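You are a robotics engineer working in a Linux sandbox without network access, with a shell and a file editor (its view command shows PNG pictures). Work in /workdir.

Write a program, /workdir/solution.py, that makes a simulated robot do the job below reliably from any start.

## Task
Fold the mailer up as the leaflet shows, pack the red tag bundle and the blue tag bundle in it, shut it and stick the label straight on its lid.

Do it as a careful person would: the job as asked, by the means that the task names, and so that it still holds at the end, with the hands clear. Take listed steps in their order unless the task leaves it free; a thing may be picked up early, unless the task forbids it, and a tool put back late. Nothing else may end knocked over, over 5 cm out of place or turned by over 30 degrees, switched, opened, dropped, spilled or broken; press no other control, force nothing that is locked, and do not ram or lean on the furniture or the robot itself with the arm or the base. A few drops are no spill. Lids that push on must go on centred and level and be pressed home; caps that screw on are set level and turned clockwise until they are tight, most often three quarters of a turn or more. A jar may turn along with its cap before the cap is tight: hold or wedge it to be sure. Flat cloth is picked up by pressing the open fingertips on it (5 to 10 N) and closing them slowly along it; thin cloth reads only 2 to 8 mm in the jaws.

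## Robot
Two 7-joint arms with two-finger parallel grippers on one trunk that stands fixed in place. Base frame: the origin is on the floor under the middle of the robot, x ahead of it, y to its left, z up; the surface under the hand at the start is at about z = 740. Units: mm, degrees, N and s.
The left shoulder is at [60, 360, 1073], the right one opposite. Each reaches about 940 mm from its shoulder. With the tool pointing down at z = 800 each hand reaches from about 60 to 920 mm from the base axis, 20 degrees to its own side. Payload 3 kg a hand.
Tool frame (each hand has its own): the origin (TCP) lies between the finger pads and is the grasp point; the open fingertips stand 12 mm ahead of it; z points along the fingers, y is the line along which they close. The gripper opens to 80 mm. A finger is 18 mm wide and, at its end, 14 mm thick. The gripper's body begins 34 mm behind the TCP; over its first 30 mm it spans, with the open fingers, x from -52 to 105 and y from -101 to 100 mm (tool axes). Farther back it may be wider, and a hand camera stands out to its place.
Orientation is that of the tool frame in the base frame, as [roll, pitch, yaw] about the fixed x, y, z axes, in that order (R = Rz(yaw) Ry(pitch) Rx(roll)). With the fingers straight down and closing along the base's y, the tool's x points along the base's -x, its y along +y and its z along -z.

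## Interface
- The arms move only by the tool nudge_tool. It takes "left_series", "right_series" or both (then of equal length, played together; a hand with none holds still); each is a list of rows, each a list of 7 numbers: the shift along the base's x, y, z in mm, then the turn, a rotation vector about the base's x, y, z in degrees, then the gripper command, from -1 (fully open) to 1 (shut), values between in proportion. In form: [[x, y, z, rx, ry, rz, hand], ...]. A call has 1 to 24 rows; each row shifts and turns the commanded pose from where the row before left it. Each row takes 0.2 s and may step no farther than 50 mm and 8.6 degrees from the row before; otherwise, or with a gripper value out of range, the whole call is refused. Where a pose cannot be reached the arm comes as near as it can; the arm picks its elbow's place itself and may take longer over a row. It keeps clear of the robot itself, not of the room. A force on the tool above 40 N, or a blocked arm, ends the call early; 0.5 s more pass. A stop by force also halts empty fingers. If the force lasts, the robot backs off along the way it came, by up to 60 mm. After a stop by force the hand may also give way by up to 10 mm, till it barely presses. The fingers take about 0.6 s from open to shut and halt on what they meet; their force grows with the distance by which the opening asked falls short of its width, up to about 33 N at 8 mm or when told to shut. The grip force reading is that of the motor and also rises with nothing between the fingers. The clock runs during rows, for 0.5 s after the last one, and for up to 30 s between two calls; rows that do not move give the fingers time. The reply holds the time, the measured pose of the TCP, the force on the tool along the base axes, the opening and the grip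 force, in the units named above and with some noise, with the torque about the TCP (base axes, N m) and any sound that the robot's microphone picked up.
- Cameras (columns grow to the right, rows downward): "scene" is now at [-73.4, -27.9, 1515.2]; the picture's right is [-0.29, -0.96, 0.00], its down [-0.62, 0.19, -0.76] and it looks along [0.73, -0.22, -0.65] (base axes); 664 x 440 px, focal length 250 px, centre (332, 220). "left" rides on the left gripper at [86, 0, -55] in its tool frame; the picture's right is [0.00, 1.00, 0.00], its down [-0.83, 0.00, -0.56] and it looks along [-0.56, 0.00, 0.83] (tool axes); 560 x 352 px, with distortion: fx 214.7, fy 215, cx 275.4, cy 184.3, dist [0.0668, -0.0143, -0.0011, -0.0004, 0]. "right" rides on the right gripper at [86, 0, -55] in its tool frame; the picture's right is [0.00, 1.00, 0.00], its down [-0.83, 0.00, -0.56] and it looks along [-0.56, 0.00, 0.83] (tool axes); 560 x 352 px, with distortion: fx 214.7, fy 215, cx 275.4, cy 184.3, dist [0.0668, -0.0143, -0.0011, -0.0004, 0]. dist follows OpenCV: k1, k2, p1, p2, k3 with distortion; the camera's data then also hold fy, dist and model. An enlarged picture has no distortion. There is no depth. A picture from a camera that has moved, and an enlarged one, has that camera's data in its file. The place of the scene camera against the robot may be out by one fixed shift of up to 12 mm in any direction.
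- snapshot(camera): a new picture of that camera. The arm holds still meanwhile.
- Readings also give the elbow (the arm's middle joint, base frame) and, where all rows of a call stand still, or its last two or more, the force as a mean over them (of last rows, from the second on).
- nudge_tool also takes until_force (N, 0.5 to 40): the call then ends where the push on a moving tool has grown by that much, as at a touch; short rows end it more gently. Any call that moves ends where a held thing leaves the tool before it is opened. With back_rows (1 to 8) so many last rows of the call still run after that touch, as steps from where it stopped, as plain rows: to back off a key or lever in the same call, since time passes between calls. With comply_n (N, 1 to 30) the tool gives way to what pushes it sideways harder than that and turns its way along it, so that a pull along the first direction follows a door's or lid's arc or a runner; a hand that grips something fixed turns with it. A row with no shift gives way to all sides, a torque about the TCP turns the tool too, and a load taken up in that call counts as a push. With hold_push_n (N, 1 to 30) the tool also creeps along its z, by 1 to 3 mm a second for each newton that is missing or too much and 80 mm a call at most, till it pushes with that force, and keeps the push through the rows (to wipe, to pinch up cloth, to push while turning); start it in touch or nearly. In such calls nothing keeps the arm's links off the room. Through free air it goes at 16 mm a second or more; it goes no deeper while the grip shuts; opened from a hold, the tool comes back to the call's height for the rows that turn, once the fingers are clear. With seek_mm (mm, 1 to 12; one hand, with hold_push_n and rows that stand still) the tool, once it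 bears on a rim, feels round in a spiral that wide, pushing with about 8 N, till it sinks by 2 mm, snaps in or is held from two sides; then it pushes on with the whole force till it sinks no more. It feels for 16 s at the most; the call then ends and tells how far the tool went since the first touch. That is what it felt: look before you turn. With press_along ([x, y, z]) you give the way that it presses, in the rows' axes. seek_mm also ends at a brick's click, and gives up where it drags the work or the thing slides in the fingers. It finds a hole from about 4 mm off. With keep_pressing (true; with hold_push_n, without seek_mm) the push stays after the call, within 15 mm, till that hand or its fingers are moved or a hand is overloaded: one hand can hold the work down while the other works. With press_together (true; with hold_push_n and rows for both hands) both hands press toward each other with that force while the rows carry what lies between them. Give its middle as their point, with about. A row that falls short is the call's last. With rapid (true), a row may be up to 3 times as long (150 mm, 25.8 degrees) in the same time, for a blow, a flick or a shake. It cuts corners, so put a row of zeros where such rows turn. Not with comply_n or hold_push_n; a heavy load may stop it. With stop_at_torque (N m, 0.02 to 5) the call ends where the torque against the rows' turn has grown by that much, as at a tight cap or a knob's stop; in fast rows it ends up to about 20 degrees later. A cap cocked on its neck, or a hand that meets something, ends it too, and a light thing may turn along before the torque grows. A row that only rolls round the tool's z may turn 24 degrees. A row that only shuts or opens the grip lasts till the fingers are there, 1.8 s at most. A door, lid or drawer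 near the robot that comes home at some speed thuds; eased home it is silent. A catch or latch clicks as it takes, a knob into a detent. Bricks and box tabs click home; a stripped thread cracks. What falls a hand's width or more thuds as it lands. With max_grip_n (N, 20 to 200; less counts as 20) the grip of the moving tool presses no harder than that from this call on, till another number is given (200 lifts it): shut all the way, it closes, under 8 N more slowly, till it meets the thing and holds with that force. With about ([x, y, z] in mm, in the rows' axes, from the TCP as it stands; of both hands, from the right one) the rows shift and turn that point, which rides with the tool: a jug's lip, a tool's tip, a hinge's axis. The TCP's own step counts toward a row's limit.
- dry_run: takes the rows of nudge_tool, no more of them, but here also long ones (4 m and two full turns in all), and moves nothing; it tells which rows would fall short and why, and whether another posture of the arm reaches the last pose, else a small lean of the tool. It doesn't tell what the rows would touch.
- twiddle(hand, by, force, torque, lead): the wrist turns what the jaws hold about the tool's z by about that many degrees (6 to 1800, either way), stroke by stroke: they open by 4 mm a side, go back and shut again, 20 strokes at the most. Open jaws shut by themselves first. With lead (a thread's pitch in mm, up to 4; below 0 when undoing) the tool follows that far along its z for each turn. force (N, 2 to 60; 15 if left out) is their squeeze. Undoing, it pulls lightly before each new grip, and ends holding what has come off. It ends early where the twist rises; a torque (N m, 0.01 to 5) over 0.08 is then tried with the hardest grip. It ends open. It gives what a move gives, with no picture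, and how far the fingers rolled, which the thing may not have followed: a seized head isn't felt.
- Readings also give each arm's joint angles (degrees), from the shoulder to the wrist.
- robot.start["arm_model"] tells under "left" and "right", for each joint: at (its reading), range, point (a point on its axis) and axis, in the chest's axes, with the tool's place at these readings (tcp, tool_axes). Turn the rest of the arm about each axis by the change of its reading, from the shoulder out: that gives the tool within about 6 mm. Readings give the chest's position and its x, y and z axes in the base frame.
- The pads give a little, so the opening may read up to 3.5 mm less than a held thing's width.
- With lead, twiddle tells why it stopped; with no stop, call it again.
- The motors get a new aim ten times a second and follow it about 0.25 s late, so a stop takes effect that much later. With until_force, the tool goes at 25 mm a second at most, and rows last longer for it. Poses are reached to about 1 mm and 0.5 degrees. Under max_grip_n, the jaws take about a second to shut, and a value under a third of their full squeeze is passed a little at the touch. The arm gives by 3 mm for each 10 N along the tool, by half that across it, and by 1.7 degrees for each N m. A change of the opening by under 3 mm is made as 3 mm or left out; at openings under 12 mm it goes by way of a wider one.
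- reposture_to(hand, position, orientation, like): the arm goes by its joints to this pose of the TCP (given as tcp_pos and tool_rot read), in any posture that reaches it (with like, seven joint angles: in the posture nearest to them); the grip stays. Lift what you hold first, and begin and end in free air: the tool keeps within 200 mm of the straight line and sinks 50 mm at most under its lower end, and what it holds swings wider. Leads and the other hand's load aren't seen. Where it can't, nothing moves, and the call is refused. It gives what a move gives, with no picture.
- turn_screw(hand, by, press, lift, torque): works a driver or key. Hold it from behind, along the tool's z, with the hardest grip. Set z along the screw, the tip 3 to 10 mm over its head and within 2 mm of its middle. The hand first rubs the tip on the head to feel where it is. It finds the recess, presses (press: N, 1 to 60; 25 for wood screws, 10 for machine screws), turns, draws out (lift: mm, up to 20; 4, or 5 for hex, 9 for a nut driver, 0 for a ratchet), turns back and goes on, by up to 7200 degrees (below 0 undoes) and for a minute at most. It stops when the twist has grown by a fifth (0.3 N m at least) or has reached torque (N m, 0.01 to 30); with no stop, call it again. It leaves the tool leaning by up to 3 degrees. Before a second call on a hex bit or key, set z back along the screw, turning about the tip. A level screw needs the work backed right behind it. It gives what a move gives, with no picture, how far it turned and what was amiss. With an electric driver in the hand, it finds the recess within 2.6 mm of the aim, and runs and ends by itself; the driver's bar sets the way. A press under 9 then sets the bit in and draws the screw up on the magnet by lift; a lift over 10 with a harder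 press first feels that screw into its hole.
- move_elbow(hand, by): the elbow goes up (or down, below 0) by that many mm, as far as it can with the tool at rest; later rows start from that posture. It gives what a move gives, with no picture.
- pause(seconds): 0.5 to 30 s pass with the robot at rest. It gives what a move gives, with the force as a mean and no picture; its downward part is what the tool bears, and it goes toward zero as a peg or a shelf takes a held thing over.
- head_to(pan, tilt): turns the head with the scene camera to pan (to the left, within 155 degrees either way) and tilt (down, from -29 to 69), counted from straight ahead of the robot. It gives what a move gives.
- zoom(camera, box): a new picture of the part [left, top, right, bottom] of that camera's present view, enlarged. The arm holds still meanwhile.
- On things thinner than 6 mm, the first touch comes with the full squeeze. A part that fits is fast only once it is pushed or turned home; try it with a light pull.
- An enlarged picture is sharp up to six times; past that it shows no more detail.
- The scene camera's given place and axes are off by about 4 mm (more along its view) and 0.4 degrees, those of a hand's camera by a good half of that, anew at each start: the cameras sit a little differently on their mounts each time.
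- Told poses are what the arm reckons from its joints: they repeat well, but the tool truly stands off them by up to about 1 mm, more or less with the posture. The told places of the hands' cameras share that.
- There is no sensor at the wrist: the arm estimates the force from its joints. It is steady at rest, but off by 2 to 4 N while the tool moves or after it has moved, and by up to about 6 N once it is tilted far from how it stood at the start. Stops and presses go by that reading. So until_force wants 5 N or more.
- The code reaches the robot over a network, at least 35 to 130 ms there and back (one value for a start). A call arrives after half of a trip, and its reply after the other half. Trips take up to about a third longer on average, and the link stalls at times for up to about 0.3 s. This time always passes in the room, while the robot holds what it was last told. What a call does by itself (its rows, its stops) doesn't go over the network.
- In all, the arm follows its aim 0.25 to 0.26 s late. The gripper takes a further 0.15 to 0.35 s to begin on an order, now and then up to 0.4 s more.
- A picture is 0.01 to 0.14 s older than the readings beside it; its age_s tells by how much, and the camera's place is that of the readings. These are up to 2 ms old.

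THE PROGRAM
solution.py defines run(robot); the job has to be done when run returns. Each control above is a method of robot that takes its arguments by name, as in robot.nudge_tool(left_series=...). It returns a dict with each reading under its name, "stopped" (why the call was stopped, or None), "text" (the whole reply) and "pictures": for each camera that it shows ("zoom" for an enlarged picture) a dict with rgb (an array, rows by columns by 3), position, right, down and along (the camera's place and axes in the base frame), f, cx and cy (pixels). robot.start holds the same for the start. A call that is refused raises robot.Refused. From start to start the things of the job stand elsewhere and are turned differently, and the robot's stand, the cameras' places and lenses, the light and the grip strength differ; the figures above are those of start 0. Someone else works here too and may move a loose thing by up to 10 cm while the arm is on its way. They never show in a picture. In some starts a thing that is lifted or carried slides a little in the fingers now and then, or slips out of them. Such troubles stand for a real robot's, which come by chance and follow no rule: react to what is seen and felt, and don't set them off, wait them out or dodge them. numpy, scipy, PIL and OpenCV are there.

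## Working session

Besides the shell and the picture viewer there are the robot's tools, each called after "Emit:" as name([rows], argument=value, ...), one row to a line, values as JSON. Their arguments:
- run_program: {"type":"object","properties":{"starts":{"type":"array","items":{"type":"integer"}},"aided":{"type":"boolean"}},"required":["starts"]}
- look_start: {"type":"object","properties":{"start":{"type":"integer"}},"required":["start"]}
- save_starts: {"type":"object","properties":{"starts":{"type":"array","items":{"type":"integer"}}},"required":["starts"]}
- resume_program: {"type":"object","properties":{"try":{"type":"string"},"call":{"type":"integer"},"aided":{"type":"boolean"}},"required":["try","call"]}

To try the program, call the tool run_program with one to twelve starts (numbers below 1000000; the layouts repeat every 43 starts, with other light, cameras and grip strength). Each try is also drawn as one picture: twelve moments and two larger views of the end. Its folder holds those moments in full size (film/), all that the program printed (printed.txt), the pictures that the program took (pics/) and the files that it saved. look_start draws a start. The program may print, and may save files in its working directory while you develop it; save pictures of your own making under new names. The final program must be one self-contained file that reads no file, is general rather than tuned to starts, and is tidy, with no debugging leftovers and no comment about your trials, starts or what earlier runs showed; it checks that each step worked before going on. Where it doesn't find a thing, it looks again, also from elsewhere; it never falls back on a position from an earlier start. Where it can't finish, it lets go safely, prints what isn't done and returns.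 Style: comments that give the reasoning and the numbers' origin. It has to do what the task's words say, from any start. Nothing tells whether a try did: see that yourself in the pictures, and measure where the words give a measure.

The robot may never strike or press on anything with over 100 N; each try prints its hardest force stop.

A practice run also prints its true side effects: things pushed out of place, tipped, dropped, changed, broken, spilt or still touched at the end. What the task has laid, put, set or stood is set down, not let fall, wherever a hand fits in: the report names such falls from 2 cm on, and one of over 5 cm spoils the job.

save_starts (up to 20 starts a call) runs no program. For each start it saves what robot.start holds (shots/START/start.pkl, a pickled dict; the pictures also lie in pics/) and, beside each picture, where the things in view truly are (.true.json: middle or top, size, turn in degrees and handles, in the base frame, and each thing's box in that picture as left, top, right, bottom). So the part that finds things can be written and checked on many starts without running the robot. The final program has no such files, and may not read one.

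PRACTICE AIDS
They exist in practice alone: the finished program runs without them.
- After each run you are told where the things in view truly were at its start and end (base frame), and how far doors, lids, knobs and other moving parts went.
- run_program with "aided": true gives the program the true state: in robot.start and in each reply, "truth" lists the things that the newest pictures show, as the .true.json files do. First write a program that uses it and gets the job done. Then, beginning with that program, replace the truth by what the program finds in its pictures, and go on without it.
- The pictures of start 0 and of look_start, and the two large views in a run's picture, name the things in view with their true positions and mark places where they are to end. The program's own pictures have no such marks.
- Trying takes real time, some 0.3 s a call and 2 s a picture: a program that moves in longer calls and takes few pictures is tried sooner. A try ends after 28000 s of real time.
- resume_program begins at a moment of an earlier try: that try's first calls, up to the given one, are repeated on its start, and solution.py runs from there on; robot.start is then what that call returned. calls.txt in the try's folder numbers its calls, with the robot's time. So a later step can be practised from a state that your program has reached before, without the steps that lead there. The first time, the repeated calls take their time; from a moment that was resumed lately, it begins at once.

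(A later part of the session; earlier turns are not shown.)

```bash
cd /workdir; cat dev/hook.py; cat dev/b.sh; ls runs | tail -20
```

```text
# ---- development hook
from PIL import Image
import pickle, sys
np.set_printoptions(precision=1, suppress=True, linewidth=160)
VERBOSE = 1
import builtins
QUIET = True
def print(*a, loud=False, **k):
    with open('log.txt', 'a') as f: builtins.print(*a, file=f, **k)
    if loud or not QUIET: builtins.print(*a, **k)
def _short(n): return ''.join(w[0] for w in n.split()[1:]).upper()
def _abbr(n): return ''.join(w[0] for w in n.split()).upper()
class Spy:
    def __init__(s, r): s.r = r; s.T = {}; s.fresh = {}; s.start = r.start; s.Refused = r.Refused; s.n = 0; s.pic = None; s.npic = 0; s.elb = (0, 0)
    def __getattr__(s, name):
        def f(**k):
            r = getattr(s.r, name)(**k); s.n += 1
            if 'right_elbow' in r: s.elb = min(s.elb, (round(r['right_elbow'][1]), s.n))
            if name in ('snapshot', 'zoom'):
                s.fresh = {x['name']: x for x in r.get('truth', [])}; s.T.update(s.fresh); s.npic += 1
            odd = [l[:86] for l in r['text'].split('\n') if any(w in l for w in ('stopped in', 'heard', 'out of reach', 'short'))]
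            if odd and VERBOSE: print('   !%d' % s.n, odd, loud='click, click' not in odd[0] and 'left the tool' not in odd[0])
            return r
        return f
def _err(f, t): return '%.1f,%.1f,%.1f' % (*(f.axes.T @ (np.array([*t['centre'][:2], TABLE]) - f.origin))[:2], wrap(t['yaw'] - f.yaw, 180))
def _folds(spy): return ' '.join('%s=%.0f' % (_short(n), x['now']) for n, x in sorted(spy.fresh.items()) if abs(x.get('now', 0)) > 2.5 and n.startswith('mailer'))
def instrument(job, spy):
    def wrapm(n):
        f = getattr(job, n)
        def w(*a, **k):
            r = f(*a, **k); t = spy.T.get('mailer'); tag = '%d %s%s' % (spy.n, n, ' ' + a[0][0] if a and isinstance(a[0], str) else '')
            if n == 'survey':
                print(tag, 'edge %.0f leaf %.0f' % (job.edge, job.leaflet), *[k[0] + ':' + _err(fr, spy.T[k]) for k, fr in (('mailer', job.box), ('label', job.label), ('red tag bundle', job.bundles['red']), ('blue tag bundle', job.bundles['blue'])) if k in spy.T])
            elif n == 'measure':
                print(' ', tag, 'err', t and _err(job.box, t), 'n%d b%.2f' % (r.support, r.bare), ' '.join('%s~%.0f' % (_abbr(k), job.folds[k.replace('_', ' ')]) for k in [x.replace('_', ' ') for x in k]), '|', _folds(spy))
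            elif n == 'find_label': print(' ', tag, _err(job.label, spy.T['label']))
            elif n == 'unmoved': print(' ', tag, r)
            elif n == 'follow_blank': print(' ', tag, job.box, 'd%.0f' % r, t and _err(job.box, t))
            elif n == 'calibrate': print(tag, t and _err(job.box, t), *job.arms.mounts.values())
            elif n == 'take_bundle': t = spy.T.get(a[0] + ' tag bundle'); print(' ', tag, t and _err(job.bundles[a[0]], t), 'w%.1f' % job.arms.opening('left'))
            else: print(tag, *(['q', np.round(job.arms.reply['right_joint angles'])] if n in ('crease_tuck', 'take_label') else [job.folds['lid']] if n == 'shut' else [(job.arms.pose(OTHER[a[0]]).place - holder(job.box, OTHER[a[0]]).place) @ job.box.axes] if n in ('ears', 'raise_side') else []), *(['elbow', spy.elb] if spy.elb[0] < -430 else [])); spy.elb = (0, 0)
            pickle.dump({k: v for k, v in job.__dict__.items() if k in ('edge', 'leaflet', 'folds')} | dict(model=job.arms.model, box=(job.box.x, job.box.y, job.box.yaw), label=(job.label.x, job.label.y, job.label.yaw), bundles={c: (b.x, b.y, b.yaw) for c, b in job.bundles.items()}, mounts={k: v.tolist() for k, v in job.arms.mounts.items()}, aim={h: (p.place.tolist(), p.axes.tolist(), p.opening) for h, p in job.arms.aim.items()}), open('state_%03d_%s.pkl' % (spy.n, n), 'wb'))
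            return r
        w.step = n; setattr(job, n, w)
    for n in 'survey take_bundle park_bundles follow_blank calibrate measure hook_front get_hold front_wall take_lid crease_front back_wall renew_hold lift_flap ears raise_side roll_side lock_side change_sides wing wings bring_to_edge crease_tuck pack fill anchor put_back set_wings unmoved carry_box take_tuck shut find_label take_label bring_label stick_label smooth_label'.split(): wrapm(n)
    go = job.arms.go
    def g(hand, way, **k):
        if k.get('until_force') == 35: wallpeek(job, hand, 'TAB %s %.1f' % (hand[0], way[0].opening))
        go(hand, way, **k)
    job.arms.go = g
def restore(job, st):
    job.edge, job.leaflet, job.folds = st['edge'], st['leaflet'], st['folds']
    job.arms.model = st.get('model') or job.arms.model
    job.box, job.label = Frame(*st['box']), Frame(*st['label']); job.bundles = {c: Frame(*b) for c, b in st['bundles'].items()}
    job.arms.mounts = {k: np.array(v) for k, v in st['mounts'].items()}
    job.arms.aim = {h: Pose(p, np.array(a), o) for h, (p, a, o) in st['aim'].items()}
def run(robot):
    spy = Spy(robot); job = Job(spy); instrument(job, spy)
    try: MAIN(job)
    except Trouble as e:
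        import traceback
        print('TROUBLE', spy.n, e, [(f.name, f.lineno) for f in traceback.extract_tb(e.__traceback__) if f.name not in ('w', 'run', 'MAIN', 'go', 'move')], loud=True)
        for h in HANDS: print(h, job.box and job.box.to_own(job.arms.pose(h).place), job.arms.force(h), job.arms.opening(h), np.round(job.arms.reply[h + '_joint angles']), loud=True)
        for c in ('scene', 'left', 'right'): Image.fromarray(spy.snapshot(camera=c)['pictures'][c]['rgb']).save('p_end_%s.png' % c); print(_folds(spy))
def MAIN(job):
    for _, f, *a in job.plan(): f(*a)
    summary(job)
def summary(job):
    spy = job.arms.robot; Image.fromarray(job.arms.look('right').data['rgb']).save('p_final.png'); T = spy.T; lid = T['mailer lid']; b = Frame(*lid['centre'][:2], job.box.yaw)
    print('END lid', lid['now'], 'label', _err(b, T['label']), T['label']['foot_top_z'], loud=True)
def peek(job, name=None, cams=('right',), r=200, hs='lr'):
    a = job.arms; spy = a.robot; o = []
    for h in HANDS:
        if h[0] in hs: o.append('%s %s e%s F%s w%.1f' % (h[0], job.box.to_own(a.pose(h).place), (a.pose(h).place - a.aim[h].place) @ job.box.axes, a.force(h) @ job.box.axes, a.opening(h)))
    F = {}
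    for c in cams:
        if c == 'scene':
            if job.whole_view is None: job.whole_view = a.look('scene')
            v = a.zoom(job.whole_view, job.box(0, 0, 60), r)
        else: v = a.look(c)
        F.update(spy.fresh)
        if name: Image.fromarray(v.data['rgb']).save('p_%s_%s.png' % (name, c[0]))
    spy.fresh = F; t = F.get('mailer')
    print('  >', name, *o, '\n      ', _folds(spy), t and '@%s t%.0f' % (_err(job.box, t), t['tilt']))
def trace(job, cams=('right',), hs='r', only=None):
    f = job.arms.move; n = [0]
    def w(*a, **k):
        try: f(*a, **k)
        finally:
            n[0] += 1
            if only is None or n[0] in only: peek(job, 't%02d' % n[0], cams, hs=hs)
    job.arms.move = w
def go_on(job, first, last=None):
    plan = job.plan(); names = [(' '.join([getattr(f, 'step', f.__name__), *[x for x in a if isinstance(x, str)]])) for _, f, *a in plan]
    for _, f, *a in plan[names.index(first):last and names.index(last) + 1]: f(*a)
def trace_all(job, cams=('left', 'right'), hs='lr'):
    n = [0]
    for name in ('move', 'swing_to'):
        def w(*a, f=getattr(job.arms, name), name=name, **k):
            try: f(*a, **k)
            finally:
                n[0] += 1; peek(job, 't%02d%s' % (n[0], name[0]), cams, hs=hs)
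        setattr(job.arms, name, w)
def wallpeek(job, hand, tag):
    a = job.arms; spy = a.robot; a.look(hand); T = spy.fresh; g = lambda n: T['mailer %s %s' % (hand, n)]['now']
    try: o, t, i = g('outer wall'), g('wall top'), g('inner wall'); x = 88.3 + 57 * cos(o) + 6.7 * cos(o + t) + 57 * cos(o + t + i); s = 'O%.1f T%.1f I%.1f tab%.1f' % (o, t, i, x) + ''.join(' %s%.1f' % (n[7], T[n]['now']) for n in ('mailer back wall', 'mailer front wall', 'mailer lid') if n in T)
    except KeyError: s = '?'
    p = job.box.to_own(a.pose(hand).place); print(' ', tag, 'z%.1f e%.1f' % (p[2], (a.pose(hand).place - a.aim[hand].place)[2]), 'F', a.force(hand) @ job.box.axes, 'w%.1f' % a.opening(hand), s)
def upto_home(job, hand):
    class Stop(Exception): pass
    f = job.arms.move; n = [0]
    def w(*a, **k):
        f(*a, **k); n[0] += 1
        if n[0] == 5: raise Stop
    job.arms.move = w
    try: job.roll_side(hand)
    except Stop: job.arms.move = f
    s = SIDE[hand]; section = Section(job.box(WIDTH * s, -8), job.box.way(-s, 0), job.box.way(0, -1))
    return lambda z, roll, opening: section.pose(-HALF_CARD, z, roll, opening, -4.75, -34)
def lab(job, tag, save=True):
    a=job.arms; v=a.look('right'); t=a.robot.fresh.get('label'); p=a.pose('right')
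    print('  L',tag,job.box.to_own(p.place),'F',a.force('right')@job.box.axes,'w%.1f'%a.opening('right'),*(t and (job.box.to_own(np.array(t['centre'])),round(t['yaw']-job.box.yaw,1),t.get('tilt'),t['foot_top_z']) or ()))
    if save: Image.fromarray(v.data['rgb']).save('p_%s.png'%tag)
def trace_label(job, first=0):
    f = job.arms.move; n = [0]
    def w(*a, **k):
        f(*a, **k); n[0] += 1
        if n[0] >= first: lab(job, 't%02d' % n[0])
    job.arms.move = w
def displace(job, x, y, yaw, tell=False):
    arms, start, goal = job.arms, job.box, Frame(x, y, yaw); keep = arms.aim['right']
    g = lambda box, opening=0, height=44: wall_grip(box, 'right', opening, height, -36)
    Arms.move(arms, right=[g(start, 30, 230), g(start, 30, 90), g(start, 30)] + [g(start)] * 4)
    Arms.move(arms, right=[g(start.toward(goal, t)) for t in steps(0, 1, .1)])
    Arms.move(arms, right=[g(goal, 30)] * 3 + [g(goal, 30, 230), keep])
    if tell: job.box = goal
def folds_line(job, tag, keys=('RLW', 'LLW', 'L', 'TF')):
    a = job.arms; spy = a.robot
    if job.whole_view is None: job.whole_view = a.look('scene')
    F = {}
    for c in ('right', 'left'): a.look(c); F.update(spy.fresh)
    a.zoom(job.whole_view, job.box(0, 0, 60), 200); F.update(spy.fresh); spy.fresh = F; t = F.get('mailer')
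    print('  >', tag, job.box.to_own(a.pose('left').place), *[x for x in _folds(spy).split() if x.split('=')[0] in keys], t and '@' + _err(job.box, t))
def trace_folds(job):
    f = job.arms.move; n = [0]
    def w(*a, **k):
        try: f(*a, **k)
        finally: n[0] += 1; folds_line(job, n[0])
    job.arms.move = w
def trace_elbow(job, hand='right'):
    f = job.arms.call
    def w(control, **k):
        r = f(control, **k)
        h = hand if hand != 'any' else k.get('hand') or ('left' if 'left_series' in k else 'right')
        if control != 'pause': print('  E', h[0], job.arms.robot.n, control[:5], np.round(r[h + '_elbow']), np.round(r[h + '_joint angles']), np.round(r[h + '_tcp_pos']))
        return r
    job.arms.call = w
def tip_test(job, hand='right', degs=(0, 1, 2, 4, 6.5)):
    arms, box, s, other = job.arms, job.box, SIDE[hand], OTHER[hand]; held = arms.aim[other]; spy = arms.robot
    for deg in degs:
        arms.go(other, [held.raised(.5).turned(box(-211 * s, 0), box.way(0, -s), deg)] * 2); r = arms.reply; arms.look(hand); T = spy.fresh
        print(deg, 'g%.1f w%.1f' % (r[other + '_gripper_force'], r[other + '_gripper_width']), 'F', arms.force(other) @ box.axes, 'T', (np.array(r[other + '_torque']) @ box.axes * 100).round(), box.to_own(np.array(T['mailer']['centre'])), box.to_own(np.array(T['mailer %s inner wall' % hand]['centre'])))
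def trace_wall(job, hand, first=4):
    f = job.arms.move; n = [0]
    def w(*a, **k):
        try: f(*a, **k)
        finally:
            n[0] += 1
            if n[0] >= first: wallpeek(job, hand, n[0])
    job.arms.move = w
#!/bin/bash
# b.sh                      : src + hook
# b.sh RUN CALL "code"      : resume with the state saved at that call
cd /workdir; cat src/[a-y]_*.py dev/hook.py > solution.py
if [ -n "$1" ]; then python3 - "$@" <<'P'
import sys,glob,pickle
f=sorted(glob.glob(f'/workdir/runs/{sys.argv[1]}*/state_{int(sys.argv[2]):03d}_*.pkl'))[-1]; st=pickle.load(open(f,'rb'))
import numpy as np
def plain(x):
    if isinstance(x,dict): return {k:plain(v) for k,v in x.items()}
    if isinstance(x,(list,tuple)): return [plain(v) for v in x]
    return 1e9 if x==np.inf else float(x)
open('/workdir/solution.py','a').write('QUIET=False\ndef MAIN(job):\n    restore(job,%r)\n    job.arms.robot.n=%s\n'%(plain(st),sys.argv[2])+''.join('    '+l+'\n' for l in sys.argv[3].split('\n')))
P
fi
python3 -m py_compile solution.py
141_start41
141_start8
142_start8
143_start8
144_start8
145_start8
146_start8
147_start8
148_start8
149_start8
150_start8
151_start18
151_start33
151_start41
151_start8
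152_start33
153_start14
153_start17
153_start22
153_start3
```

```bash
cd /workdir; cat src/a_geometry.py src/b_card.py src/c_vision.py
```

```text
import contextlib
import math

import cv2
import numpy as np
from scipy import ndimage, optimize
from scipy.spatial.transform import Rotation

TABLE = 740.0       # height of the table top in the base frame
TOP_THICKNESS = 30.0
X, Y, Z = np.eye(3)


class Trouble(Exception):
    """A step did not work; the message says what was seen or felt."""


# ------------------------------------------------------------------ geometry

def cos(deg):
    return np.cos(np.radians(deg))


def sin(deg):
    return np.sin(np.radians(deg))


def wrap(deg, period=360):
    return (deg + period / 2) % period - period / 2


def heading(deg):
    return np.array([cos(deg), sin(deg), 0.0])


def turn(axis, deg):
    return Rotation.from_rotvec(np.asarray(axis) * np.radians(deg) / np.linalg.norm(axis)).as_matrix()


def steps(start, end, most):
    """Even steps of at most `most`, without the start and with the end."""
    return np.linspace(start, end, max(1, math.ceil(abs(end - start) / most - 1e-6)) + 1)[1:]


class Frame:
    """A place on the table. Calling it turns its own coordinates (z above the table) into base ones."""

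    def __init__(self, x, y, yaw):
        self.x, self.y, self.yaw = float(x), float(y), float(yaw)
        self.origin = np.array([x, y, TABLE])
        self.axes = np.array([heading(yaw), heading(yaw + 90), Z]).T

    def __call__(self, x, y, z=0.0):
        return self.origin + self.way(x, y, z)

    def way(self, x, y, z=0.0):
        return self.axes @ np.array([x, y, z], float)

    def to_base(self, points):
        return self.origin + points @ self.axes.T

    def to_own(self, points):
        return (points - self.origin) @ self.axes

    def toward(self, other, share):
        x, y, _ = self.origin + (other.origin - self.origin) * share
        return Frame(x, y, self.yaw + wrap(other.yaw - self.yaw) * share)

    def gap(self, other, radius=100):
        """How far a point that far from the middle moves, at most, between the two places."""
        return np.linalg.norm(other.origin - self.origin) + radius * abs(np.radians(wrap(other.yaw - self.yaw)))

    def __str__(self):
        return f'({self.x:.1f}, {self.y:.1f}) turned {wrap(self.yaw):.1f}'


# ------------------------------------------------------------------ the mailer's shape
# Own axes: origin in the middle of the floor panel, x to the right, y toward the lid.
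# All sizes are measured on top views of the flat blank.

HALF_CARD = 1.25    # half the card's thickness; creases lie this high above the table
DEPTH = 54.0        # from the middle to the front and back creases
WIDTH = 88.3        # from the middle to the side creases
WALL = 57.0         # height of the walls
LID = 104.6         # from the lid's crease to the tuck flap's
RIM = WALL + HALF_CARD


def oblong(x0, x1, y0, y1):
    return [(x0, y0), (x1, y0), (x1, y1), (x0, y1)]


def list_panels():
    """name: (parent, a point on the crease, the axis it folds up about, outline in the flat blank)."""
    ear = [(85, 57.5), (131.5, 57.5), (135.5, 61), (135.5, 94), (111, 108), (85, 109.5)]
    wing = [(77, 114), (88, 115.5), (100, 124), (111, 138), (125.5, 158), (125.5, 192.5), (77, 210)]
    tuck = [(-72.5, 215.6), (72.5, 215.6), (72.5, 252), (58, 267), (-58, 267), (-72.5, 252)]
    panels = {'floor': (None, (0, 0), X, oblong(-WIDTH, WIDTH, -DEPTH, DEPTH)),
              'front': ('floor', (0, -DEPTH), -X, oblong(-85, 85, -111, -DEPTH)),
              'back': ('floor', (0, DEPTH), X, oblong(-85, 85, DEPTH, 111)),
              'lid': ('back', (0, 111), X, oblong(-77.5, 77.5, 111, 215.6)),
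              'tuck': ('lid', (0, 215.6), X, tuck)}
    for side, s in (('right', 1), ('left', -1)):
        for name, parent, x, outline in (
                ('front ear', 'front', 85, [(x, -y) for x, y in ear]),
                ('back ear', 'back', 85, ear),
                ('wing', 'lid', 77, wing),
                ('outer', 'floor', WIDTH, oblong(WIDTH, 145.3, -55.7, 55.7)),
                ('top', side + ' outer', 145.3, oblong(145.3, 152, -52, 52)),
                ('inner', side + ' top', 152, [(152, -52), (209, -49), (209, 49), (152, 52)])):
            panels[f'{side} {name}'] = (parent, (s * x, 0), -s * Y, [(s * u, v) for u, v in outline])
    return panels


PANELS = list_panels()


def panel_poses(folds):
    """One 4 x 4 matrix for each panel, from the flat blank to the mailer folded by these angles."""
    poses = {None: np.eye(4)}
    for name, (parent, point, axis, _) in PANELS.items():
        poses[name] = poses[parent]
        if folds.get(name):
            crease, fold = np.array([*point, HALF_CARD]), np.eye(4)
            fold[:3, :3] = turn(axis, folds[name])
            fold[:3, 3] = crease - fold[:3, :3] @ crease
            poses[name] = poses[parent] @ fold
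    return np.array([poses[name] for name in PANELS])


class Shape:
    """Flat faces and points along their borders, each riding on one part (a panel) of a thing."""

    def __init__(self, outlines, heights, poses):
        self.poses, self.faces = poses, []
        border, inside = [], []
        for part, outline in enumerate(np.array(o, float) for o in outlines):
            for z in heights:
                self.faces.append((part, np.c_[outline, np.full(len(outline), z)]))
                for a, b in zip(outline, np.roll(outline, -1, 0)):
                    count = max(1, int(np.linalg.norm(b - a) / 5))
                    along = (b - a) / np.linalg.norm(b - a)
                    border += [(part, *(a + (b - a) * (k + .5) / count), z, *along, 0) for k in range(count)]
            low, high = outline.min(0) + 5, outline.max(0) - 5
            inside += [(part, x, y, max(heights))
                       for x in np.linspace(low[0], high[0], int((high - low)[0] / 20) + 2)
                       for y in np.linspace(low[1], high[1], int((high - low)[1] / 20) + 2)
                       if cv2.pointPolygonTest(outline.astype(np.float32), (x, y), True) > 3]
        self.border, self.inside = np.array(border), np.array(inside)

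    def place(self, rows, frame, folds):
        """Base coordinates of rows of (part, x, y, z)."""
        poses = self.poses(folds)[rows[:, 0].astype(int)]
        return frame.to_base(np.einsum('nij,nj->ni', poses[:, :3, :3], rows[:, 1:4]) + poses[:, :3, 3])

    def polygons(self, frame, folds):
        poses = self.poses(folds)
        return [frame.to_base(face @ poses[part, :3, :3].T + poses[part, :3, 3]) for part, face in self.faces]


MAILER = Shape([panel[3] for panel in PANELS.values()], (0, 2 * HALF_CARD), panel_poses)


def level_pose(folds):
    """Pose of a level face at the height folds['z']."""
    pose = np.eye(4)
    pose[2, 3] = folds['z']
    return pose[None]


BUNDLE = Shape([oblong(-46, 46, -19.5, 19.5)], (0,), level_pose)    # the top tag
LABEL = Shape([oblong(-30, 30, -42.5, 42.5)], (0,), level_pose)     # its text reads upright from -y
BUNDLE_HEIGHT = 17.0
FEEDER_HEIGHT = 75.0


# ------------------------------------------------------------------ seeing

class View:
    """A picture, its camera and what its colours say."""

    def __init__(self, data, mount=np.zeros(6)):
        self.data, self.mount = data, mount
        self.height, self.width = data['rgb'].shape[:2]
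        self.rgb = cv2.GaussianBlur(data['rgb'].astype(np.float32), (0, 0), .7)
        r, g, b = np.moveaxis(self.rgb + 6, 2, 0)      # the 6 quiets the grain in dark places
        # Log ratios to green do not change with the light's strength. Typical (red, blue): table (-0.33, -0.27),
        # card (0.2, -0.33), red tags (1.1, 0.1), blue tags (-0.4, 0.42), paper (0.02, -0.03).
        red, blue = np.log(r / g), np.log(b / g)
        self.value = self.rgb.max(2)
        green = (red < -.12) & (blue < 0) & (self.value > 30)
        if green.mean() > .02:      # the well-lit part of the table tells the camera's colour cast
            green &= g >= np.median(g[green])
            red, blue = red - np.median(red[green]) - .33, blue - np.median(blue[green]) - .27
        self.table = (red < -.09) & (blue < -.07) & (blue > -.57) & (self.value > 15)
        self.green = self.table & (red + blue < -.3)      # the room's walls are a paler green
        self.card = (red > .02) & (red < .7) & (blue < -.16) & (self.value > 25)
        self.red = (red > .55) & (blue > -.2)
        self.blue = (blue > .24) & (red < -.05) & (self.value > 45)
        self.paper = (abs(red - .04) < .18) & (abs(blue) < .15) & (self.value > 85)
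        self.warmth = r - g
        # In a hand's picture the fingers, which mirror the table's green, reach up to row 241.
        self.clear = np.ones_like(self.table)
        self.clear[238:] = data.get('dist') is None

    def camera(self, mount=None):
        """Place and axes of the camera, set right by `mount`: a shift and a turn (degrees) in its own axes."""
        mount = self.mount if mount is None else mount
        axes = np.array([self.data[k] for k in ('right', 'down', 'along')], float)
        return (self.data['position'] + mount[:3] @ axes,
                Rotation.from_rotvec(np.radians(mount[3:])).as_matrix() @ axes)

    def project(self, points, mount=None):
        """Pixels of base points; those behind or far beside the camera land well outside the picture."""
        place, axes = self.camera(mount)
        x, y, z = np.moveaxis((points - place) @ axes.T, -1, 0)
        x, y = x / np.maximum(z, 1), y / np.maximum(z, 1)
        if self.data.get('dist') is not None:
            k1, k2, p1, p2, k3 = self.data['dist']
            r2 = np.minimum(x * x + y * y, 3)
            scale = 1 + r2 * (k1 + r2 * (k2 + r2 * k3))
            cx, cy = np.clip(x, -2, 2), np.clip(y, -2, 2)
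            x, y = (x * scale + 2 * p1 * cx * cy + p2 * (r2 + 2 * cx * cx),
                    y * scale + 2 * p2 * cx * cy + p1 * (r2 + 2 * cy * cy))
        f = self.data['f']
        return np.stack([self.data['cx'] + f * x, self.data['cy'] + self.data.get('fy', f) * y], -1)

    @staticmethod
    def sample(image, pixels):
        return ndimage.map_coordinates(image.astype(np.float32), [pixels[..., 1], pixels[..., 0]], order=1)

    def cover(self, polygons):
        """The pixels that these faces cover."""
        mask = np.zeros((self.height, self.width), np.uint8)
        for polygon in polygons:
            rim = np.concatenate([np.linspace(a, b, 4, endpoint=False) for a, b in zip(polygon, np.roll(polygon, -1, 0))])
            cv2.fillPoly(mask, [np.round(np.clip(self.project(rim), -2e4, 2e4) * 16).astype(np.int32)], 1, shift=4)
        return mask

    def from_above(self, image, z=0.0):
        """The image as it lies on the level z above the table, on the grid MAP."""
        return self.sample(image, self.project(MAP + Z * z))


CELL = 3.0          # mm; about one pixel of the scene camera on the table
MAP = np.stack([*np.meshgrid(np.arange(150, 1100, CELL), np.arange(-750, 700, CELL), indexing='ij')], -1)
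MAP = np.dstack([MAP, np.full(MAP.shape[:2], TABLE)])


def search(view, score, shape, folds, guess, reach, swing):
    """The place within `reach` mm and `swing` degrees of the guess where the shape covers most of `score`."""
    points = shape.place(shape.inside, Frame(0, 0, 0), folds) - Z * TABLE
    while reach > 3:
        shifts = np.linspace(-reach, reach, 2 * int(np.clip(reach / 22, 4, 20)) + 1)
        shifts = np.array([(guess.x + x, guess.y + y, TABLE) for x in shifts for y in shifts])
        turns = np.linspace(-swing, swing, 2 * int(np.clip(swing / 10, 3, 18)) + 1)
        means = np.array([view.sample(score, view.project(
            shifts[:, None] + points @ Frame(0, 0, guess.yaw + a).axes.T)).mean(1) for a in turns])
        # Near-equal places are averaged, because the points keep off the border and so leave some play.
        a, k = np.unravel_index(means.argmax(), means.shape)
        close = np.argwhere(means >= means.max() - .002)
        close = close[(abs(close[:, 0] - a) <= 2) & (np.linalg.norm(shifts[close[:, 1]] - shifts[k], axis=1) < 25)]
        guess = Frame(*shifts[close[:, 1], :2].mean(0), guess.yaw + turns[close[:, 0]].mean())
        reach, swing = 1.2 * (shifts[1, 1] - shifts[0, 1]), 1.2 * (turns[1] - turns[0])
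    return guess, means.max()


def match_border(view, shape, frame, folds, colours, reach):
    """Pair the shape's outline in the picture with steps from the thing's colour to its ground's.

    Gives the border rows that found a step within `reach` pixels, the step's pixel and the way across it.
    """
    thing, ground, contrast = colours(view)
    rows = shape.border
    pixels = view.project(shape.place(rows, frame, folds))
    along = view.project(shape.place(np.c_[rows[:, 0], rows[:, 1:4] + rows[:, 4:]], frame, folds)) - pixels
    across = along[:, ::-1] * (1, -1) / np.maximum(np.linalg.norm(along, axis=1), 1e-6)[:, None]
    cover = view.cover(shape.polygons(frame, folds))
    ahead, behind = view.sample(cover, pixels + 1.6 * across), view.sample(cover, pixels - 1.6 * across)
    across *= np.sign(behind - ahead)[:, None]
    keep = (abs(ahead - behind) > .6) & (abs(pixels - (view.width / 2, view.height / 2)) <
                                         (view.width / 2 - 6, view.height / 2 - 6)).all(1)
    rows, pixels, across = rows[keep], pixels[keep], across[keep]
    offsets = np.arange(-reach - 5, reach + 5.1, .5)
    line = pixels[:, None] + offsets[:, None] * across[:, None]
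    thing, ground, contrast = (view.sample(image, line) for image in (thing, ground, contrast))
    # At each offset: the thing 2 to 5 pixels inward, its ground as far outward, and the level midway between.
    count = len(offsets) - 20
    inward = lambda a: np.mean([a[:, k:k + count] for k in range(0, 7, 2)], 0)
    outward = lambda a: np.mean([a[:, k:k + count] for k in range(14, 21, 2)], 0)
    level = contrast[:, 10:-10] - (inward(contrast) + outward(contrast)) / 2
    good = (inward(thing) > .6) & (outward(ground) > .6)
    crossing = good[:, :-1] & (level[:, :-1] > 0) & (level[:, 1:] <= 0)
    offsets = offsets[10:-11] + .5 * level[:, :-1] / np.maximum(level[:, :-1] - level[:, 1:], 1e-6)
    nearest = np.where(crossing, abs(offsets), np.inf).argmin(1)
    offsets, found = offsets[np.arange(len(rows)), nearest], crossing.any(1)
    return rows[found], (pixels + offsets[:, None] * across)[found], across[found]


def card_on_table(view):
    return view.card, view.table, view.warmth


class Fit:
    """A shape laid on its outline in some views.

    `loose` gives, for each fold to be measured along with the place, how many degrees its guess may be off.
    With `mounts` (one camera name for each view) those cameras' mounting errors are solved for too.
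    """

    def __init__(self, views, shape, frame, folds=None, loose=None, colours=card_on_table,
                 reaches=(12, 6, 3, 2), mounts=()):
        folds, loose, names = folds or {}, loose or {}, sorted(set(mounts))
        start = np.array([frame.x, frame.y, frame.yaw, *(folds[k] for k in loose), *np.zeros(6 * len(names))])
        # A hand camera is said to be off by about 2 mm and 0.25 degrees.
        spread = np.array([30, 30, 15, *loose.values(), *[2, 2, 3, .25, .25, .25] * len(names)])

        def unpack(state):
            self.frame = Frame(*state[:3])
            self.folds = {**folds, **dict(zip(loose, state[3:]))}
            self.mounts = dict(zip(names, state[3 + len(loose):].reshape(-1, 6)))
            for view, name in zip(views, mounts):
                view.mount = self.mounts[name]

        def misses(state):
            unpack(state)
            return np.concatenate([
                ((view.project(shape.place(rows, self.frame, self.folds)) - pixels) * across).sum(1)
                for view, (rows, pixels, across) in zip(views, pairs)])

        state = start
        for reach in reaches:
            unpack(state)
            pairs = [match_border(view, shape, self.frame, self.folds, colours, reach) for view in views]
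            # Neighbouring points err alike, so each counts for less than its half pixel of scatter suggests.
            state = optimize.least_squares(
                lambda s: np.r_[misses(s) / 2, (s - start) / spread], state,
                loss='soft_l1', f_scale=reach / 8, x_scale=spread, max_nfev=12).x
        self.views, self.support = views, int((abs(misses(state)) < 1.2).sum())
        # The share of the thing's surface where the ground shows instead: near zero if the fit is right.
        inside = shape.place(shape.inside, self.frame, self.folds)
        self.bare = max(view.sample(colours(view)[1] & view.clear, view.project(inside)).mean() for view in views)

    def merit(self):
        return self.support * (1 - 5 * self.bare)


def patches(mask):
    """(frame, length, width) of each patch of a mask on the grid MAP; the frame's x runs along the length."""
    mask = cv2.morphologyEx(mask.astype(np.uint8), cv2.MORPH_CLOSE, np.ones((5, 5), np.uint8))   # closes over print
    mask = cv2.morphologyEx(mask, cv2.MORPH_OPEN, cv2.getStructuringElement(cv2.MORPH_ELLIPSE, (7, 7)))  # drops glints
    labels, count = ndimage.label(mask)
    for k in range(1, count + 1):
        (x, y), (a, b), yaw = cv2.minAreaRect(MAP[labels == k][:, :2].astype(np.float32))
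        yield Frame(x, y, yaw + 90 * (b > a)), max(a, b) + CELL, min(a, b) + CELL


def see_edge(view):
    """x of the table's front edge, which runs square to the robot; None if too little of it shows."""
    green = view.from_above(view.green) > .5
    other = (view.from_above(np.ones_like(view.green)) > .5) & ~green
    # Every place votes that has 24 mm of green beyond it and as much of something else before it.
    begins = np.all([np.roll(green, -k, 0) & np.roll(other, k + 1, 0) for k in range(8)], 0)
    votes = (begins & (abs(MAP[..., 1]) < 550))[8:-8].sum(1)
    x = MAP[8:-8, 0, 0] - CELL / 2
    peak = np.convolve(votes, np.ones(5), 'same').argmax()
    near = abs(x - x[peak]) < 7
    if votes[near].sum() < 80:
        return None
    # From in front, the green begins at the foot of the top's front face.
    x, place = np.average(x[near], weights=votes[near]), view.camera()[0]
    return x + max(x - place[0], 0) * TOP_THICKNESS / (place[2] - TABLE)


def see_leaflet(view, edge):
    """x of the nearest point of the leaflet, the one white patch much larger than the label; or infinity."""
    before_robot = (MAP[..., 0] > edge + 100) & (abs(MAP[..., 1]) < 320)
    labels, count = ndimage.label(ndimage.binary_opening((view.from_above(view.paper) > .5) & before_robot, np.ones((3, 3))))
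    return min([np.inf, *(MAP[labels == k][:, 0].min() for k in range(1, count + 1)
                          if (labels == k).sum() * CELL ** 2 > 12000)])


def see_bundles(view, colour, edge):
    """Frames of the patches on the table that have a bundle's colour and size, the likeliest first."""
    found = [(abs(length - 92) + abs(width - 39), frame) for frame, length, width
             in patches(view.from_above(getattr(view, colour), BUNDLE_HEIGHT) > .5)
             if 60 < length < 112 and 25 < width < 56 and frame.x > edge - 20]
    return [fit_bundle(view, colour, frame).frame for _, frame in sorted(found, key=lambda f: f[0])]


def fit_bundle(view, colour, frame):
    mask = getattr(view, colour)
    channel = view.rgb[..., 0 if colour == 'red' else 2]
    return Fit([view], BUNDLE, frame, {'z': BUNDLE_HEIGHT}, None,
               lambda v: (mask, ~mask, channel - v.rgb[..., 1]), (12, 6, 3))


def see_packed(view, colour, box):
    """Where from left to right that colour lies in the box; None unless it covers a third of a bundle's top."""
    grid = np.array([(x, y, BUNDLE_HEIGHT) for x in np.arange(-78, 79, CELL) for y in np.arange(-51, 52, CELL)])
    shows = view.sample(getattr(view, colour), view.project(box.to_base(grid))) > .5
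    return grid[shows, 0].mean() if shows.sum() * CELL ** 2 > 1200 else None


def fit_label(view, frame, z):
    return Fit([view], LABEL, frame, {'z': z}, None,
               lambda v: (v.paper, ~v.paper, v.rgb.min(2)), (12, 8, 4, 2))


def see_label(view):
    """Frame of the label, with its free end toward -y; or None. It is the white patch on a near-black block."""
    value, table, paper = (view.from_above(image, FEEDER_HEIGHT) for image in (view.value, view.table, view.paper))
    best, most = None, .55
    for frame, length, width in patches(paper > .5):
        if not (62 < length < 112 and 45 < width < 100):       # the feeder's shiny peeling edge may widen it
            continue
        near = np.linalg.norm(MAP[..., :2] - frame.origin[:2], axis=-1) < 110
        dark = (value[near] < .4 * np.median(value[near & (paper > .5)])) & (table[near] < .5)
        for yaw in range(-150, -29, 3):     # the feeder faces whoever works here
            guess = Frame(frame.x, frame.y, yaw)
            x, y, _ = guess.to_own(MAP[near]).T
            # The block's top shows beside the label's fixed half and beyond that end.
            top = (abs(x) < 54) & (abs(y - 42) < 45) & ((abs(x) > 33) | (y > 46))
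            share = dark[top].mean() * (1 + paper[near][(abs(x) < 30) & (abs(y) < 42)].mean()) / 2
            if share > most:
                best, most = guess, share
    return best and fit_label(view, best, FEEDER_HEIGHT).frame


def see_blank(view, edge):
    """Fit of the flat blank, wherever it lies on the table; or None."""
    # The floor is as brown as the card, so what lies before the edge counts neither for nor against a place.
    rim = [(edge, y) for y in np.linspace(-900, 900, 25)] + [(1500, 900), (1500, -900)]
    top = view.cover([np.array([(x, y, TABLE) for x, y in rim])])
    score = view.card * top - view.table.astype(float)
    frame, share = search(view, score, MAILER, {}, Frame(edge + 190, -50, 0), 380, 180)
    fit = Fit([view], MAILER, frame)
    return fit if share > .4 and fit.support > 120 and fit.bare < .04 else None
```

```bash
cd /workdir; ls runs/153_start3 | tr '\n' ' ' | head -c 1500; echo; tail -12 runs/153_start3/calls.txt | cut -c1-400; tail -12 runs/153_start3/log.txt; echo; ls runs/153_start17 | grep state | tail -5; tail -8 runs/153_start17/calls.txt | cut -c1-400; tail -12 runs/153_start17/log.txt
```

```text
calls.txt film film.png log.txt p_end_left.png p_end_right.png p_end_scene.png pics printed.txt solution.py state_009_survey.pkl state_015_take_bundle.pkl state_025_take_bundle.pkl state_029_park_bundles.pkl state_032_follow_blank.pkl state_039_follow_blank.pkl state_042_follow_blank.pkl state_049_follow_blank.pkl state_052_follow_blank.pkl state_059_follow_blank.pkl state_062_follow_blank.pkl state_069_follow_blank.pkl state_072_follow_blank.pkl state_079_bring_to_edge.pkl state_079_follow_blank.pkl state_090_calibrate.pkl state_095_unmoved.pkl state_103_get_hold.pkl state_103_hook_front.pkl state_107_front_wall.pkl state_110_measure.pkl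 state_112_take_lid.pkl state_122_crease_front.pkl state_129_measure.pkl state_136_renew_hold.pkl state_137_back_wall.pkl state_139_measure.pkl state_154_ears.pkl state_154_measure.pkl state_161_lift_flap.pkl state_163_measure.pkl state_163_raise_side.pkl state_169_roll_side.pkl state_175_lock_side.pkl state_181_measure.pkl state_184_unmoved.pkl state_189_measure.pkl state_190_put_back.pkl state_193_unmoved.pkl state_194_change_sides.pkl state_194_take_tuck.pkl state_196_measure.pkl state_211_ears.pkl state_211_measure.pkl state_218_lift_flap.pkl state_220_measure.pkl state_220_raise_side.pkl state_226_roll_side.pkl state_235_lock_side.pkl state_238_measure.pkl 
230 447.4 s nudge_tool
231 451.5 s nudge_tool
232 451.6 s snapshot
233 455.0 s nudge_tool
234 456.0 s nudge_tool
235 457.4 s nudge_tool
236 458.4 s nudge_tool
237 461.6 s nudge_tool
238 461.7 s snapshot
239 462.1 s snapshot
240 462.4 s snapshot
241 462.6 s snapshot
226 roll_side l
  TAB l 10.6 z30.3 e1.3 F [-1.4 -1.3 -1. ] w11.2 O89.7 T70.5 I106.9 tab79.4 b89.3 f89.1 l1.9
  TAB l 11.2 z29.9 e0.9 F [ 1.2 -0.5 -2.4] w11.5 O89.7 T77.0 I102.4 tab81.2 b89.4 f88.3 l2.1
   !233 ['heard: click, click']
235 lock_side l
  238 measure l err 1.1,-1.6,-0.0 n127 b0.00  | LBE=90 LFE=90 LIW=90 LOW=90 LWT=90 RBE=90 RWT=88
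TROUBLE 238 the left arm cannot get there: it found no way there; nothing moved [('wings', 1381), ('wing', 1369), ('swing_to', 626)]
left [-180.1   -1.6  150.8] [ 0.   0.9 -1.5] 56.3 [ -1.  30.  24. 108. -17.  45. -74.]
right [ 48.8  49.9 202.3] [-0.6  0.4  2.7] 2.9 [ 23.  16.  -1. 122.  38.  30. -82.]
LBE=90 LFE=90 LIW=90 LOW=90 LWT=90 RBE=90 RWT=88
LBE=90 LFE=90 LIW=90 LOW=90 LWT=90 RBE=90 RWT=88
LBE=90 LFE=90 LIW=90 LOW=90 LWT=90 RBE=90 RWT=88

state_294_unmoved.pkl
state_295_anchor.pkl
state_307_shut.pkl
state_311_find_label.pkl
state_318_take_label.pkl
314 681.0 s nudge_tool
315 684.4 s nudge_tool
316 687.0 s nudge_tool
317 690.0 s nudge_tool
318 691.2 s nudge_tool
319 691.5 s snapshot
320 691.8 s snapshot
321 692.0 s snapshot
291 set_wings
  294 unmoved r True
295 anchor
307 shut 90
  311 find_label -1.2,0.4,0.2
318 take_label q [-11.  36.  -7. 112. -21. -13. -91.]
TROUBLE 318 the right arm cannot get there: it found no way there; nothing moved [('bring_label', 1557), ('swing_to', 626)]
left [-461.5 -300.8  290.4] [-2.7  0.3  0.7] 75.8 [-17. -18.   2. 145.   1.  53. -16.]
right [392.2 300.3 165.4] [0.7 0.6 0.3] 0.5 [-11.  36.  -7. 112. -21. -13. -91.]
```

```bash
cd /workdir; cat dev/ns.py; cat dev/kin.py; cat dev/fake.py
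```

```text
exec(open('/workdir/dev/fake.py').read())
def family(h,q0):
    A=ARM[h]; p,R,_,_=A.fk(np.array(q0,float)); q=np.array(q0,float)
    for k in range(14):
        _,_,P,_=A.fk(q); print(q.round().astype(int),P[3].round())
        pull=q.copy(); pull[2]-=12*np.sign(q0[2]); q,e=A.ik(q,p,R,pull=pull,n=100)
import sys
family(sys.argv[1],eval(sys.argv[2]))
class Arm:
    def __init__(s,m):
        s.at=np.array(m['at']); s.lim=np.array(m['range']); s.pt=np.array(m['point'])+[0,0,1073]; s.ax=np.array(m['axis']); s.ax/=np.linalg.norm(s.ax,axis=1)[:,None]
        s.tcp=np.array(m['tcp'])+[0,0,1073]; s.R0=np.array(m['tool_axes']).T
    def fk(s,q):
        R=np.eye(3); t=np.zeros(3); P=[]; A=[]
        for p,a,d in zip(s.pt,s.ax,np.radians(q-s.at)):
            P.append(R@p+t); A.append(R@a)
            K=np.array([[0,-a[2],a[1]],[a[2],0,-a[0]],[-a[1],a[0],0]]); Q=np.eye(3)+np.sin(d)*K+(1-np.cos(d))*K@K
            t=t+R@(p-Q@p); R=R@Q
        return R@s.tcp+t,R@s.R0,np.array(P),np.array(A)
    def ik(s,q,p,R,pull=None,n=60):
        q=np.array(q,float)
        for _ in range(n):
            p0,R0,P,A=s.fk(q); e=np.r_[(p-p0)/300,Rot.from_matrix(R@R0.T).as_rotvec()]
            J=np.vstack([np.cross(A,p0-P).T/300,A.T]); Ji=J.T@np.linalg.inv(J@J.T+1e-4*np.eye(6))
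            dq=Ji@e
            if pull is not None: dq+=(np.eye(7)-Ji@J)@np.radians(pull-q)*.3
            dq*=min(1,.2/max(abs(dq).max(),1e-9)); q=np.clip(q+np.degrees(dq),*s.lim.T)
            if abs(dq).max()<2e-4: break
        return q,np.linalg.norm(e)*300
    def follow(s,q,poses,step=30,turn=6):
        p0,R0,_,_=s.fk(q); out=[]
        for p,R,*_ in poses:
            v=Rot.from_matrix(R@R0.T).as_rotvec(); n=max(1,math.ceil(np.linalg.norm(p-p0)/step),math.ceil(np.degrees(np.linalg.norm(v))/turn))
            for k in range(1,n+1): q,e=s.ik(q,p0+(p-p0)*k/n,Rot.from_rotvec(v*k/n).as_matrix()@R0)
            p0,R0=p,R; out.append((q,e))
        return out
"""Kinematic stand-in for the robot and clearance models, for offline design."""
import sys; sys.path.insert(0,'/workdir/dev')
from util import start
import numpy as np, math
from scipy.spatial.transform import Rotation as Rot
exec(open('/workdir/dev/kin.py').read())
ST=start(9); ARM={h:Arm(ST['arm_model'][h]) for h in('left','right')}
def spheres(h,q,w):
    p,R,P,A=ARM[h].fk(q); x,y,z=R.T; out=[]
    def seg(a,b,r,name):
        n=max(2,int(np.linalg.norm(b-a)/22)+1)
        out.extend((*(a+(b-a)*t),r,name) for t in np.linspace(0,1,n))
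    seg(P[1]-[0,0,333],P[1],75,0); seg(P[1],P[2],68,1); seg(P[3]-A[3]*55,P[3]+A[3]*55,60,2); seg(P[4]-A[4]*384*np.sign(A[4]@(P[4]-P[3])),P[4],62,3)
    seg(P[4]-A[5]*50,P[4]+A[5]*50,52,4); seg(p-z*245,p-z*135,52,5)
    seg(p-z*68-y*72,p-z*68+y*72,38,6); seg(p-z*66-x*25,p-z*66+x*88,27,7)
    for s in(1,-1): seg(p+z*3+s*y*(w/2+7),p-z*30+s*y*(w/2+12),11,8)
    return np.array(out)
PART='base upper elbow fore wrist flange hand cam finger'.split()
def gap(ql,wl,qr,wr):
    a,b=spheres('left',ql,wl),spheres('right',qr,wr)
    d=np.linalg.norm(a[:,None,:3]-b[None,:,:3],axis=2)-a[:,3,None]-b[None,:,3]; i,j=np.unravel_index(d.argmin(),d.shape)
    return d.min(),PART[int(a[i,4])]+'/'+PART[int(b[j,4])]
def margin(h,q):
    lim=ARM[h].lim; m=np.minimum(q-lim[:,0],lim[:,1]-q); m=np.r_[m,abs(q[5])+5]; return m.min(),m.argmin()+1
import os; VERB=os.environ.get('V')
class Refused(Exception): pass
class Fake:
    Refused=Refused
    def __init__(s,q=None):
        s.q={h:np.array(q[h] if q else ST[h+'_joint angles'],float) for h in ARM}; s.w={h:80. for h in ARM}; s.reset()
        s.start=dict(s.reply(),arm_model=ST['arm_model'],pictures={})
    def reset(s): s.log=dict(gap=(999,''),left=(999,0),right=(999,0),err=0,low=999,wall=999)
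    def watch(s):
        L=s.log; L['gap']=min(L['gap'],gap(s.q['left'],s.w['left'],s.q['right'],s.w['right']))
        for h in ARM:
            L[h]=min(L[h],margin(h,s.q[h])); c=spheres(h,s.q[h],s.w[h]); L['wall']=min(L['wall'],(c[:,1]-c[:,3]).min()+570); c=c[(c[:,4]>0)&(c[:,4]<6)]; L['low']=min(L['low'],(c[:,2]-c[:,3]).min()-740)
    def report(s,tag):
        L=s.log; print('%-10s gap %4.0f %-13s L %3.0f@%d R %3.0f@%d low %3.0f wall %3.0f e%.0f'%(tag,*L['gap'],*L['left'],*L['right'],L['low'],L['wall'],L['err']),*[str(s.q[h].round().astype(int).tolist()).replace(' ','') for h in ARM if VERB]) if VERB or L['gap'][0]<60 or min(L['left'][0],L['right'][0])<20 or L['wall']<20 or L['err']>1 or L['low']<15 else 0; s.reset()
    def reply(s):
        r=dict(stopped=None,text='time_s',truth=[])
        for h in ARM:
            p,R,P,_=ARM[h].fk(s.q[h]); r.update({h+'_tcp_pos':p,h+'_tool_rot':Rot.from_matrix(R).as_euler('xyz',degrees=True),h+'_wrist_force':np.zeros(3),h+'_torque':np.zeros(3),h+'_gripper_width':max(s.w[h],2.8),h+'_gripper_force':0,h+'_joint angles':s.q[h].copy(),h+'_elbow':P[3]})
        return r
    def nudge_tool(s,left_series=None,right_series=None,**kw):
        rows={h:v for h,v in(('left',left_series),('right',right_series)) if v}; cur={h:ARM[h].fk(s.q[h])[:2] for h in rows}
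        for k in range(len(next(iter(rows.values())))):
            for h,v in rows.items():
                r=np.array(v[k]); cur[h]=(cur[h][0]+r[:3],Rot.from_rotvec(np.radians(r[3:6])).as_matrix()@cur[h][1]); s.w[h]=40*(1-r[6])
                if abs(r[:6]).max()>0: s.q[h],e=ARM[h].ik(s.q[h],*cur[h]); s.log['err']=max(s.log['err'],e)
            s.watch()
        return s.reply()
    def reposture_to(s,hand,position,orientation,like=None):
        q0=s.q[hand]; like=np.array(like if like is not None else q0,float)
        q,e=ARM[hand].ik(like,np.array(position),Rot.from_euler('xyz',orientation,degrees=True).as_matrix(),pull=like,n=150); s.log['err']=max(s.log['err'],e)
        for t in np.linspace(0,1,8): s.q[hand]=q0+(q-q0)*t; s.watch()
        return s.reply()
    def pause(s,**k): return s.reply()
    def head_to(s,**k): return s.reply()
```

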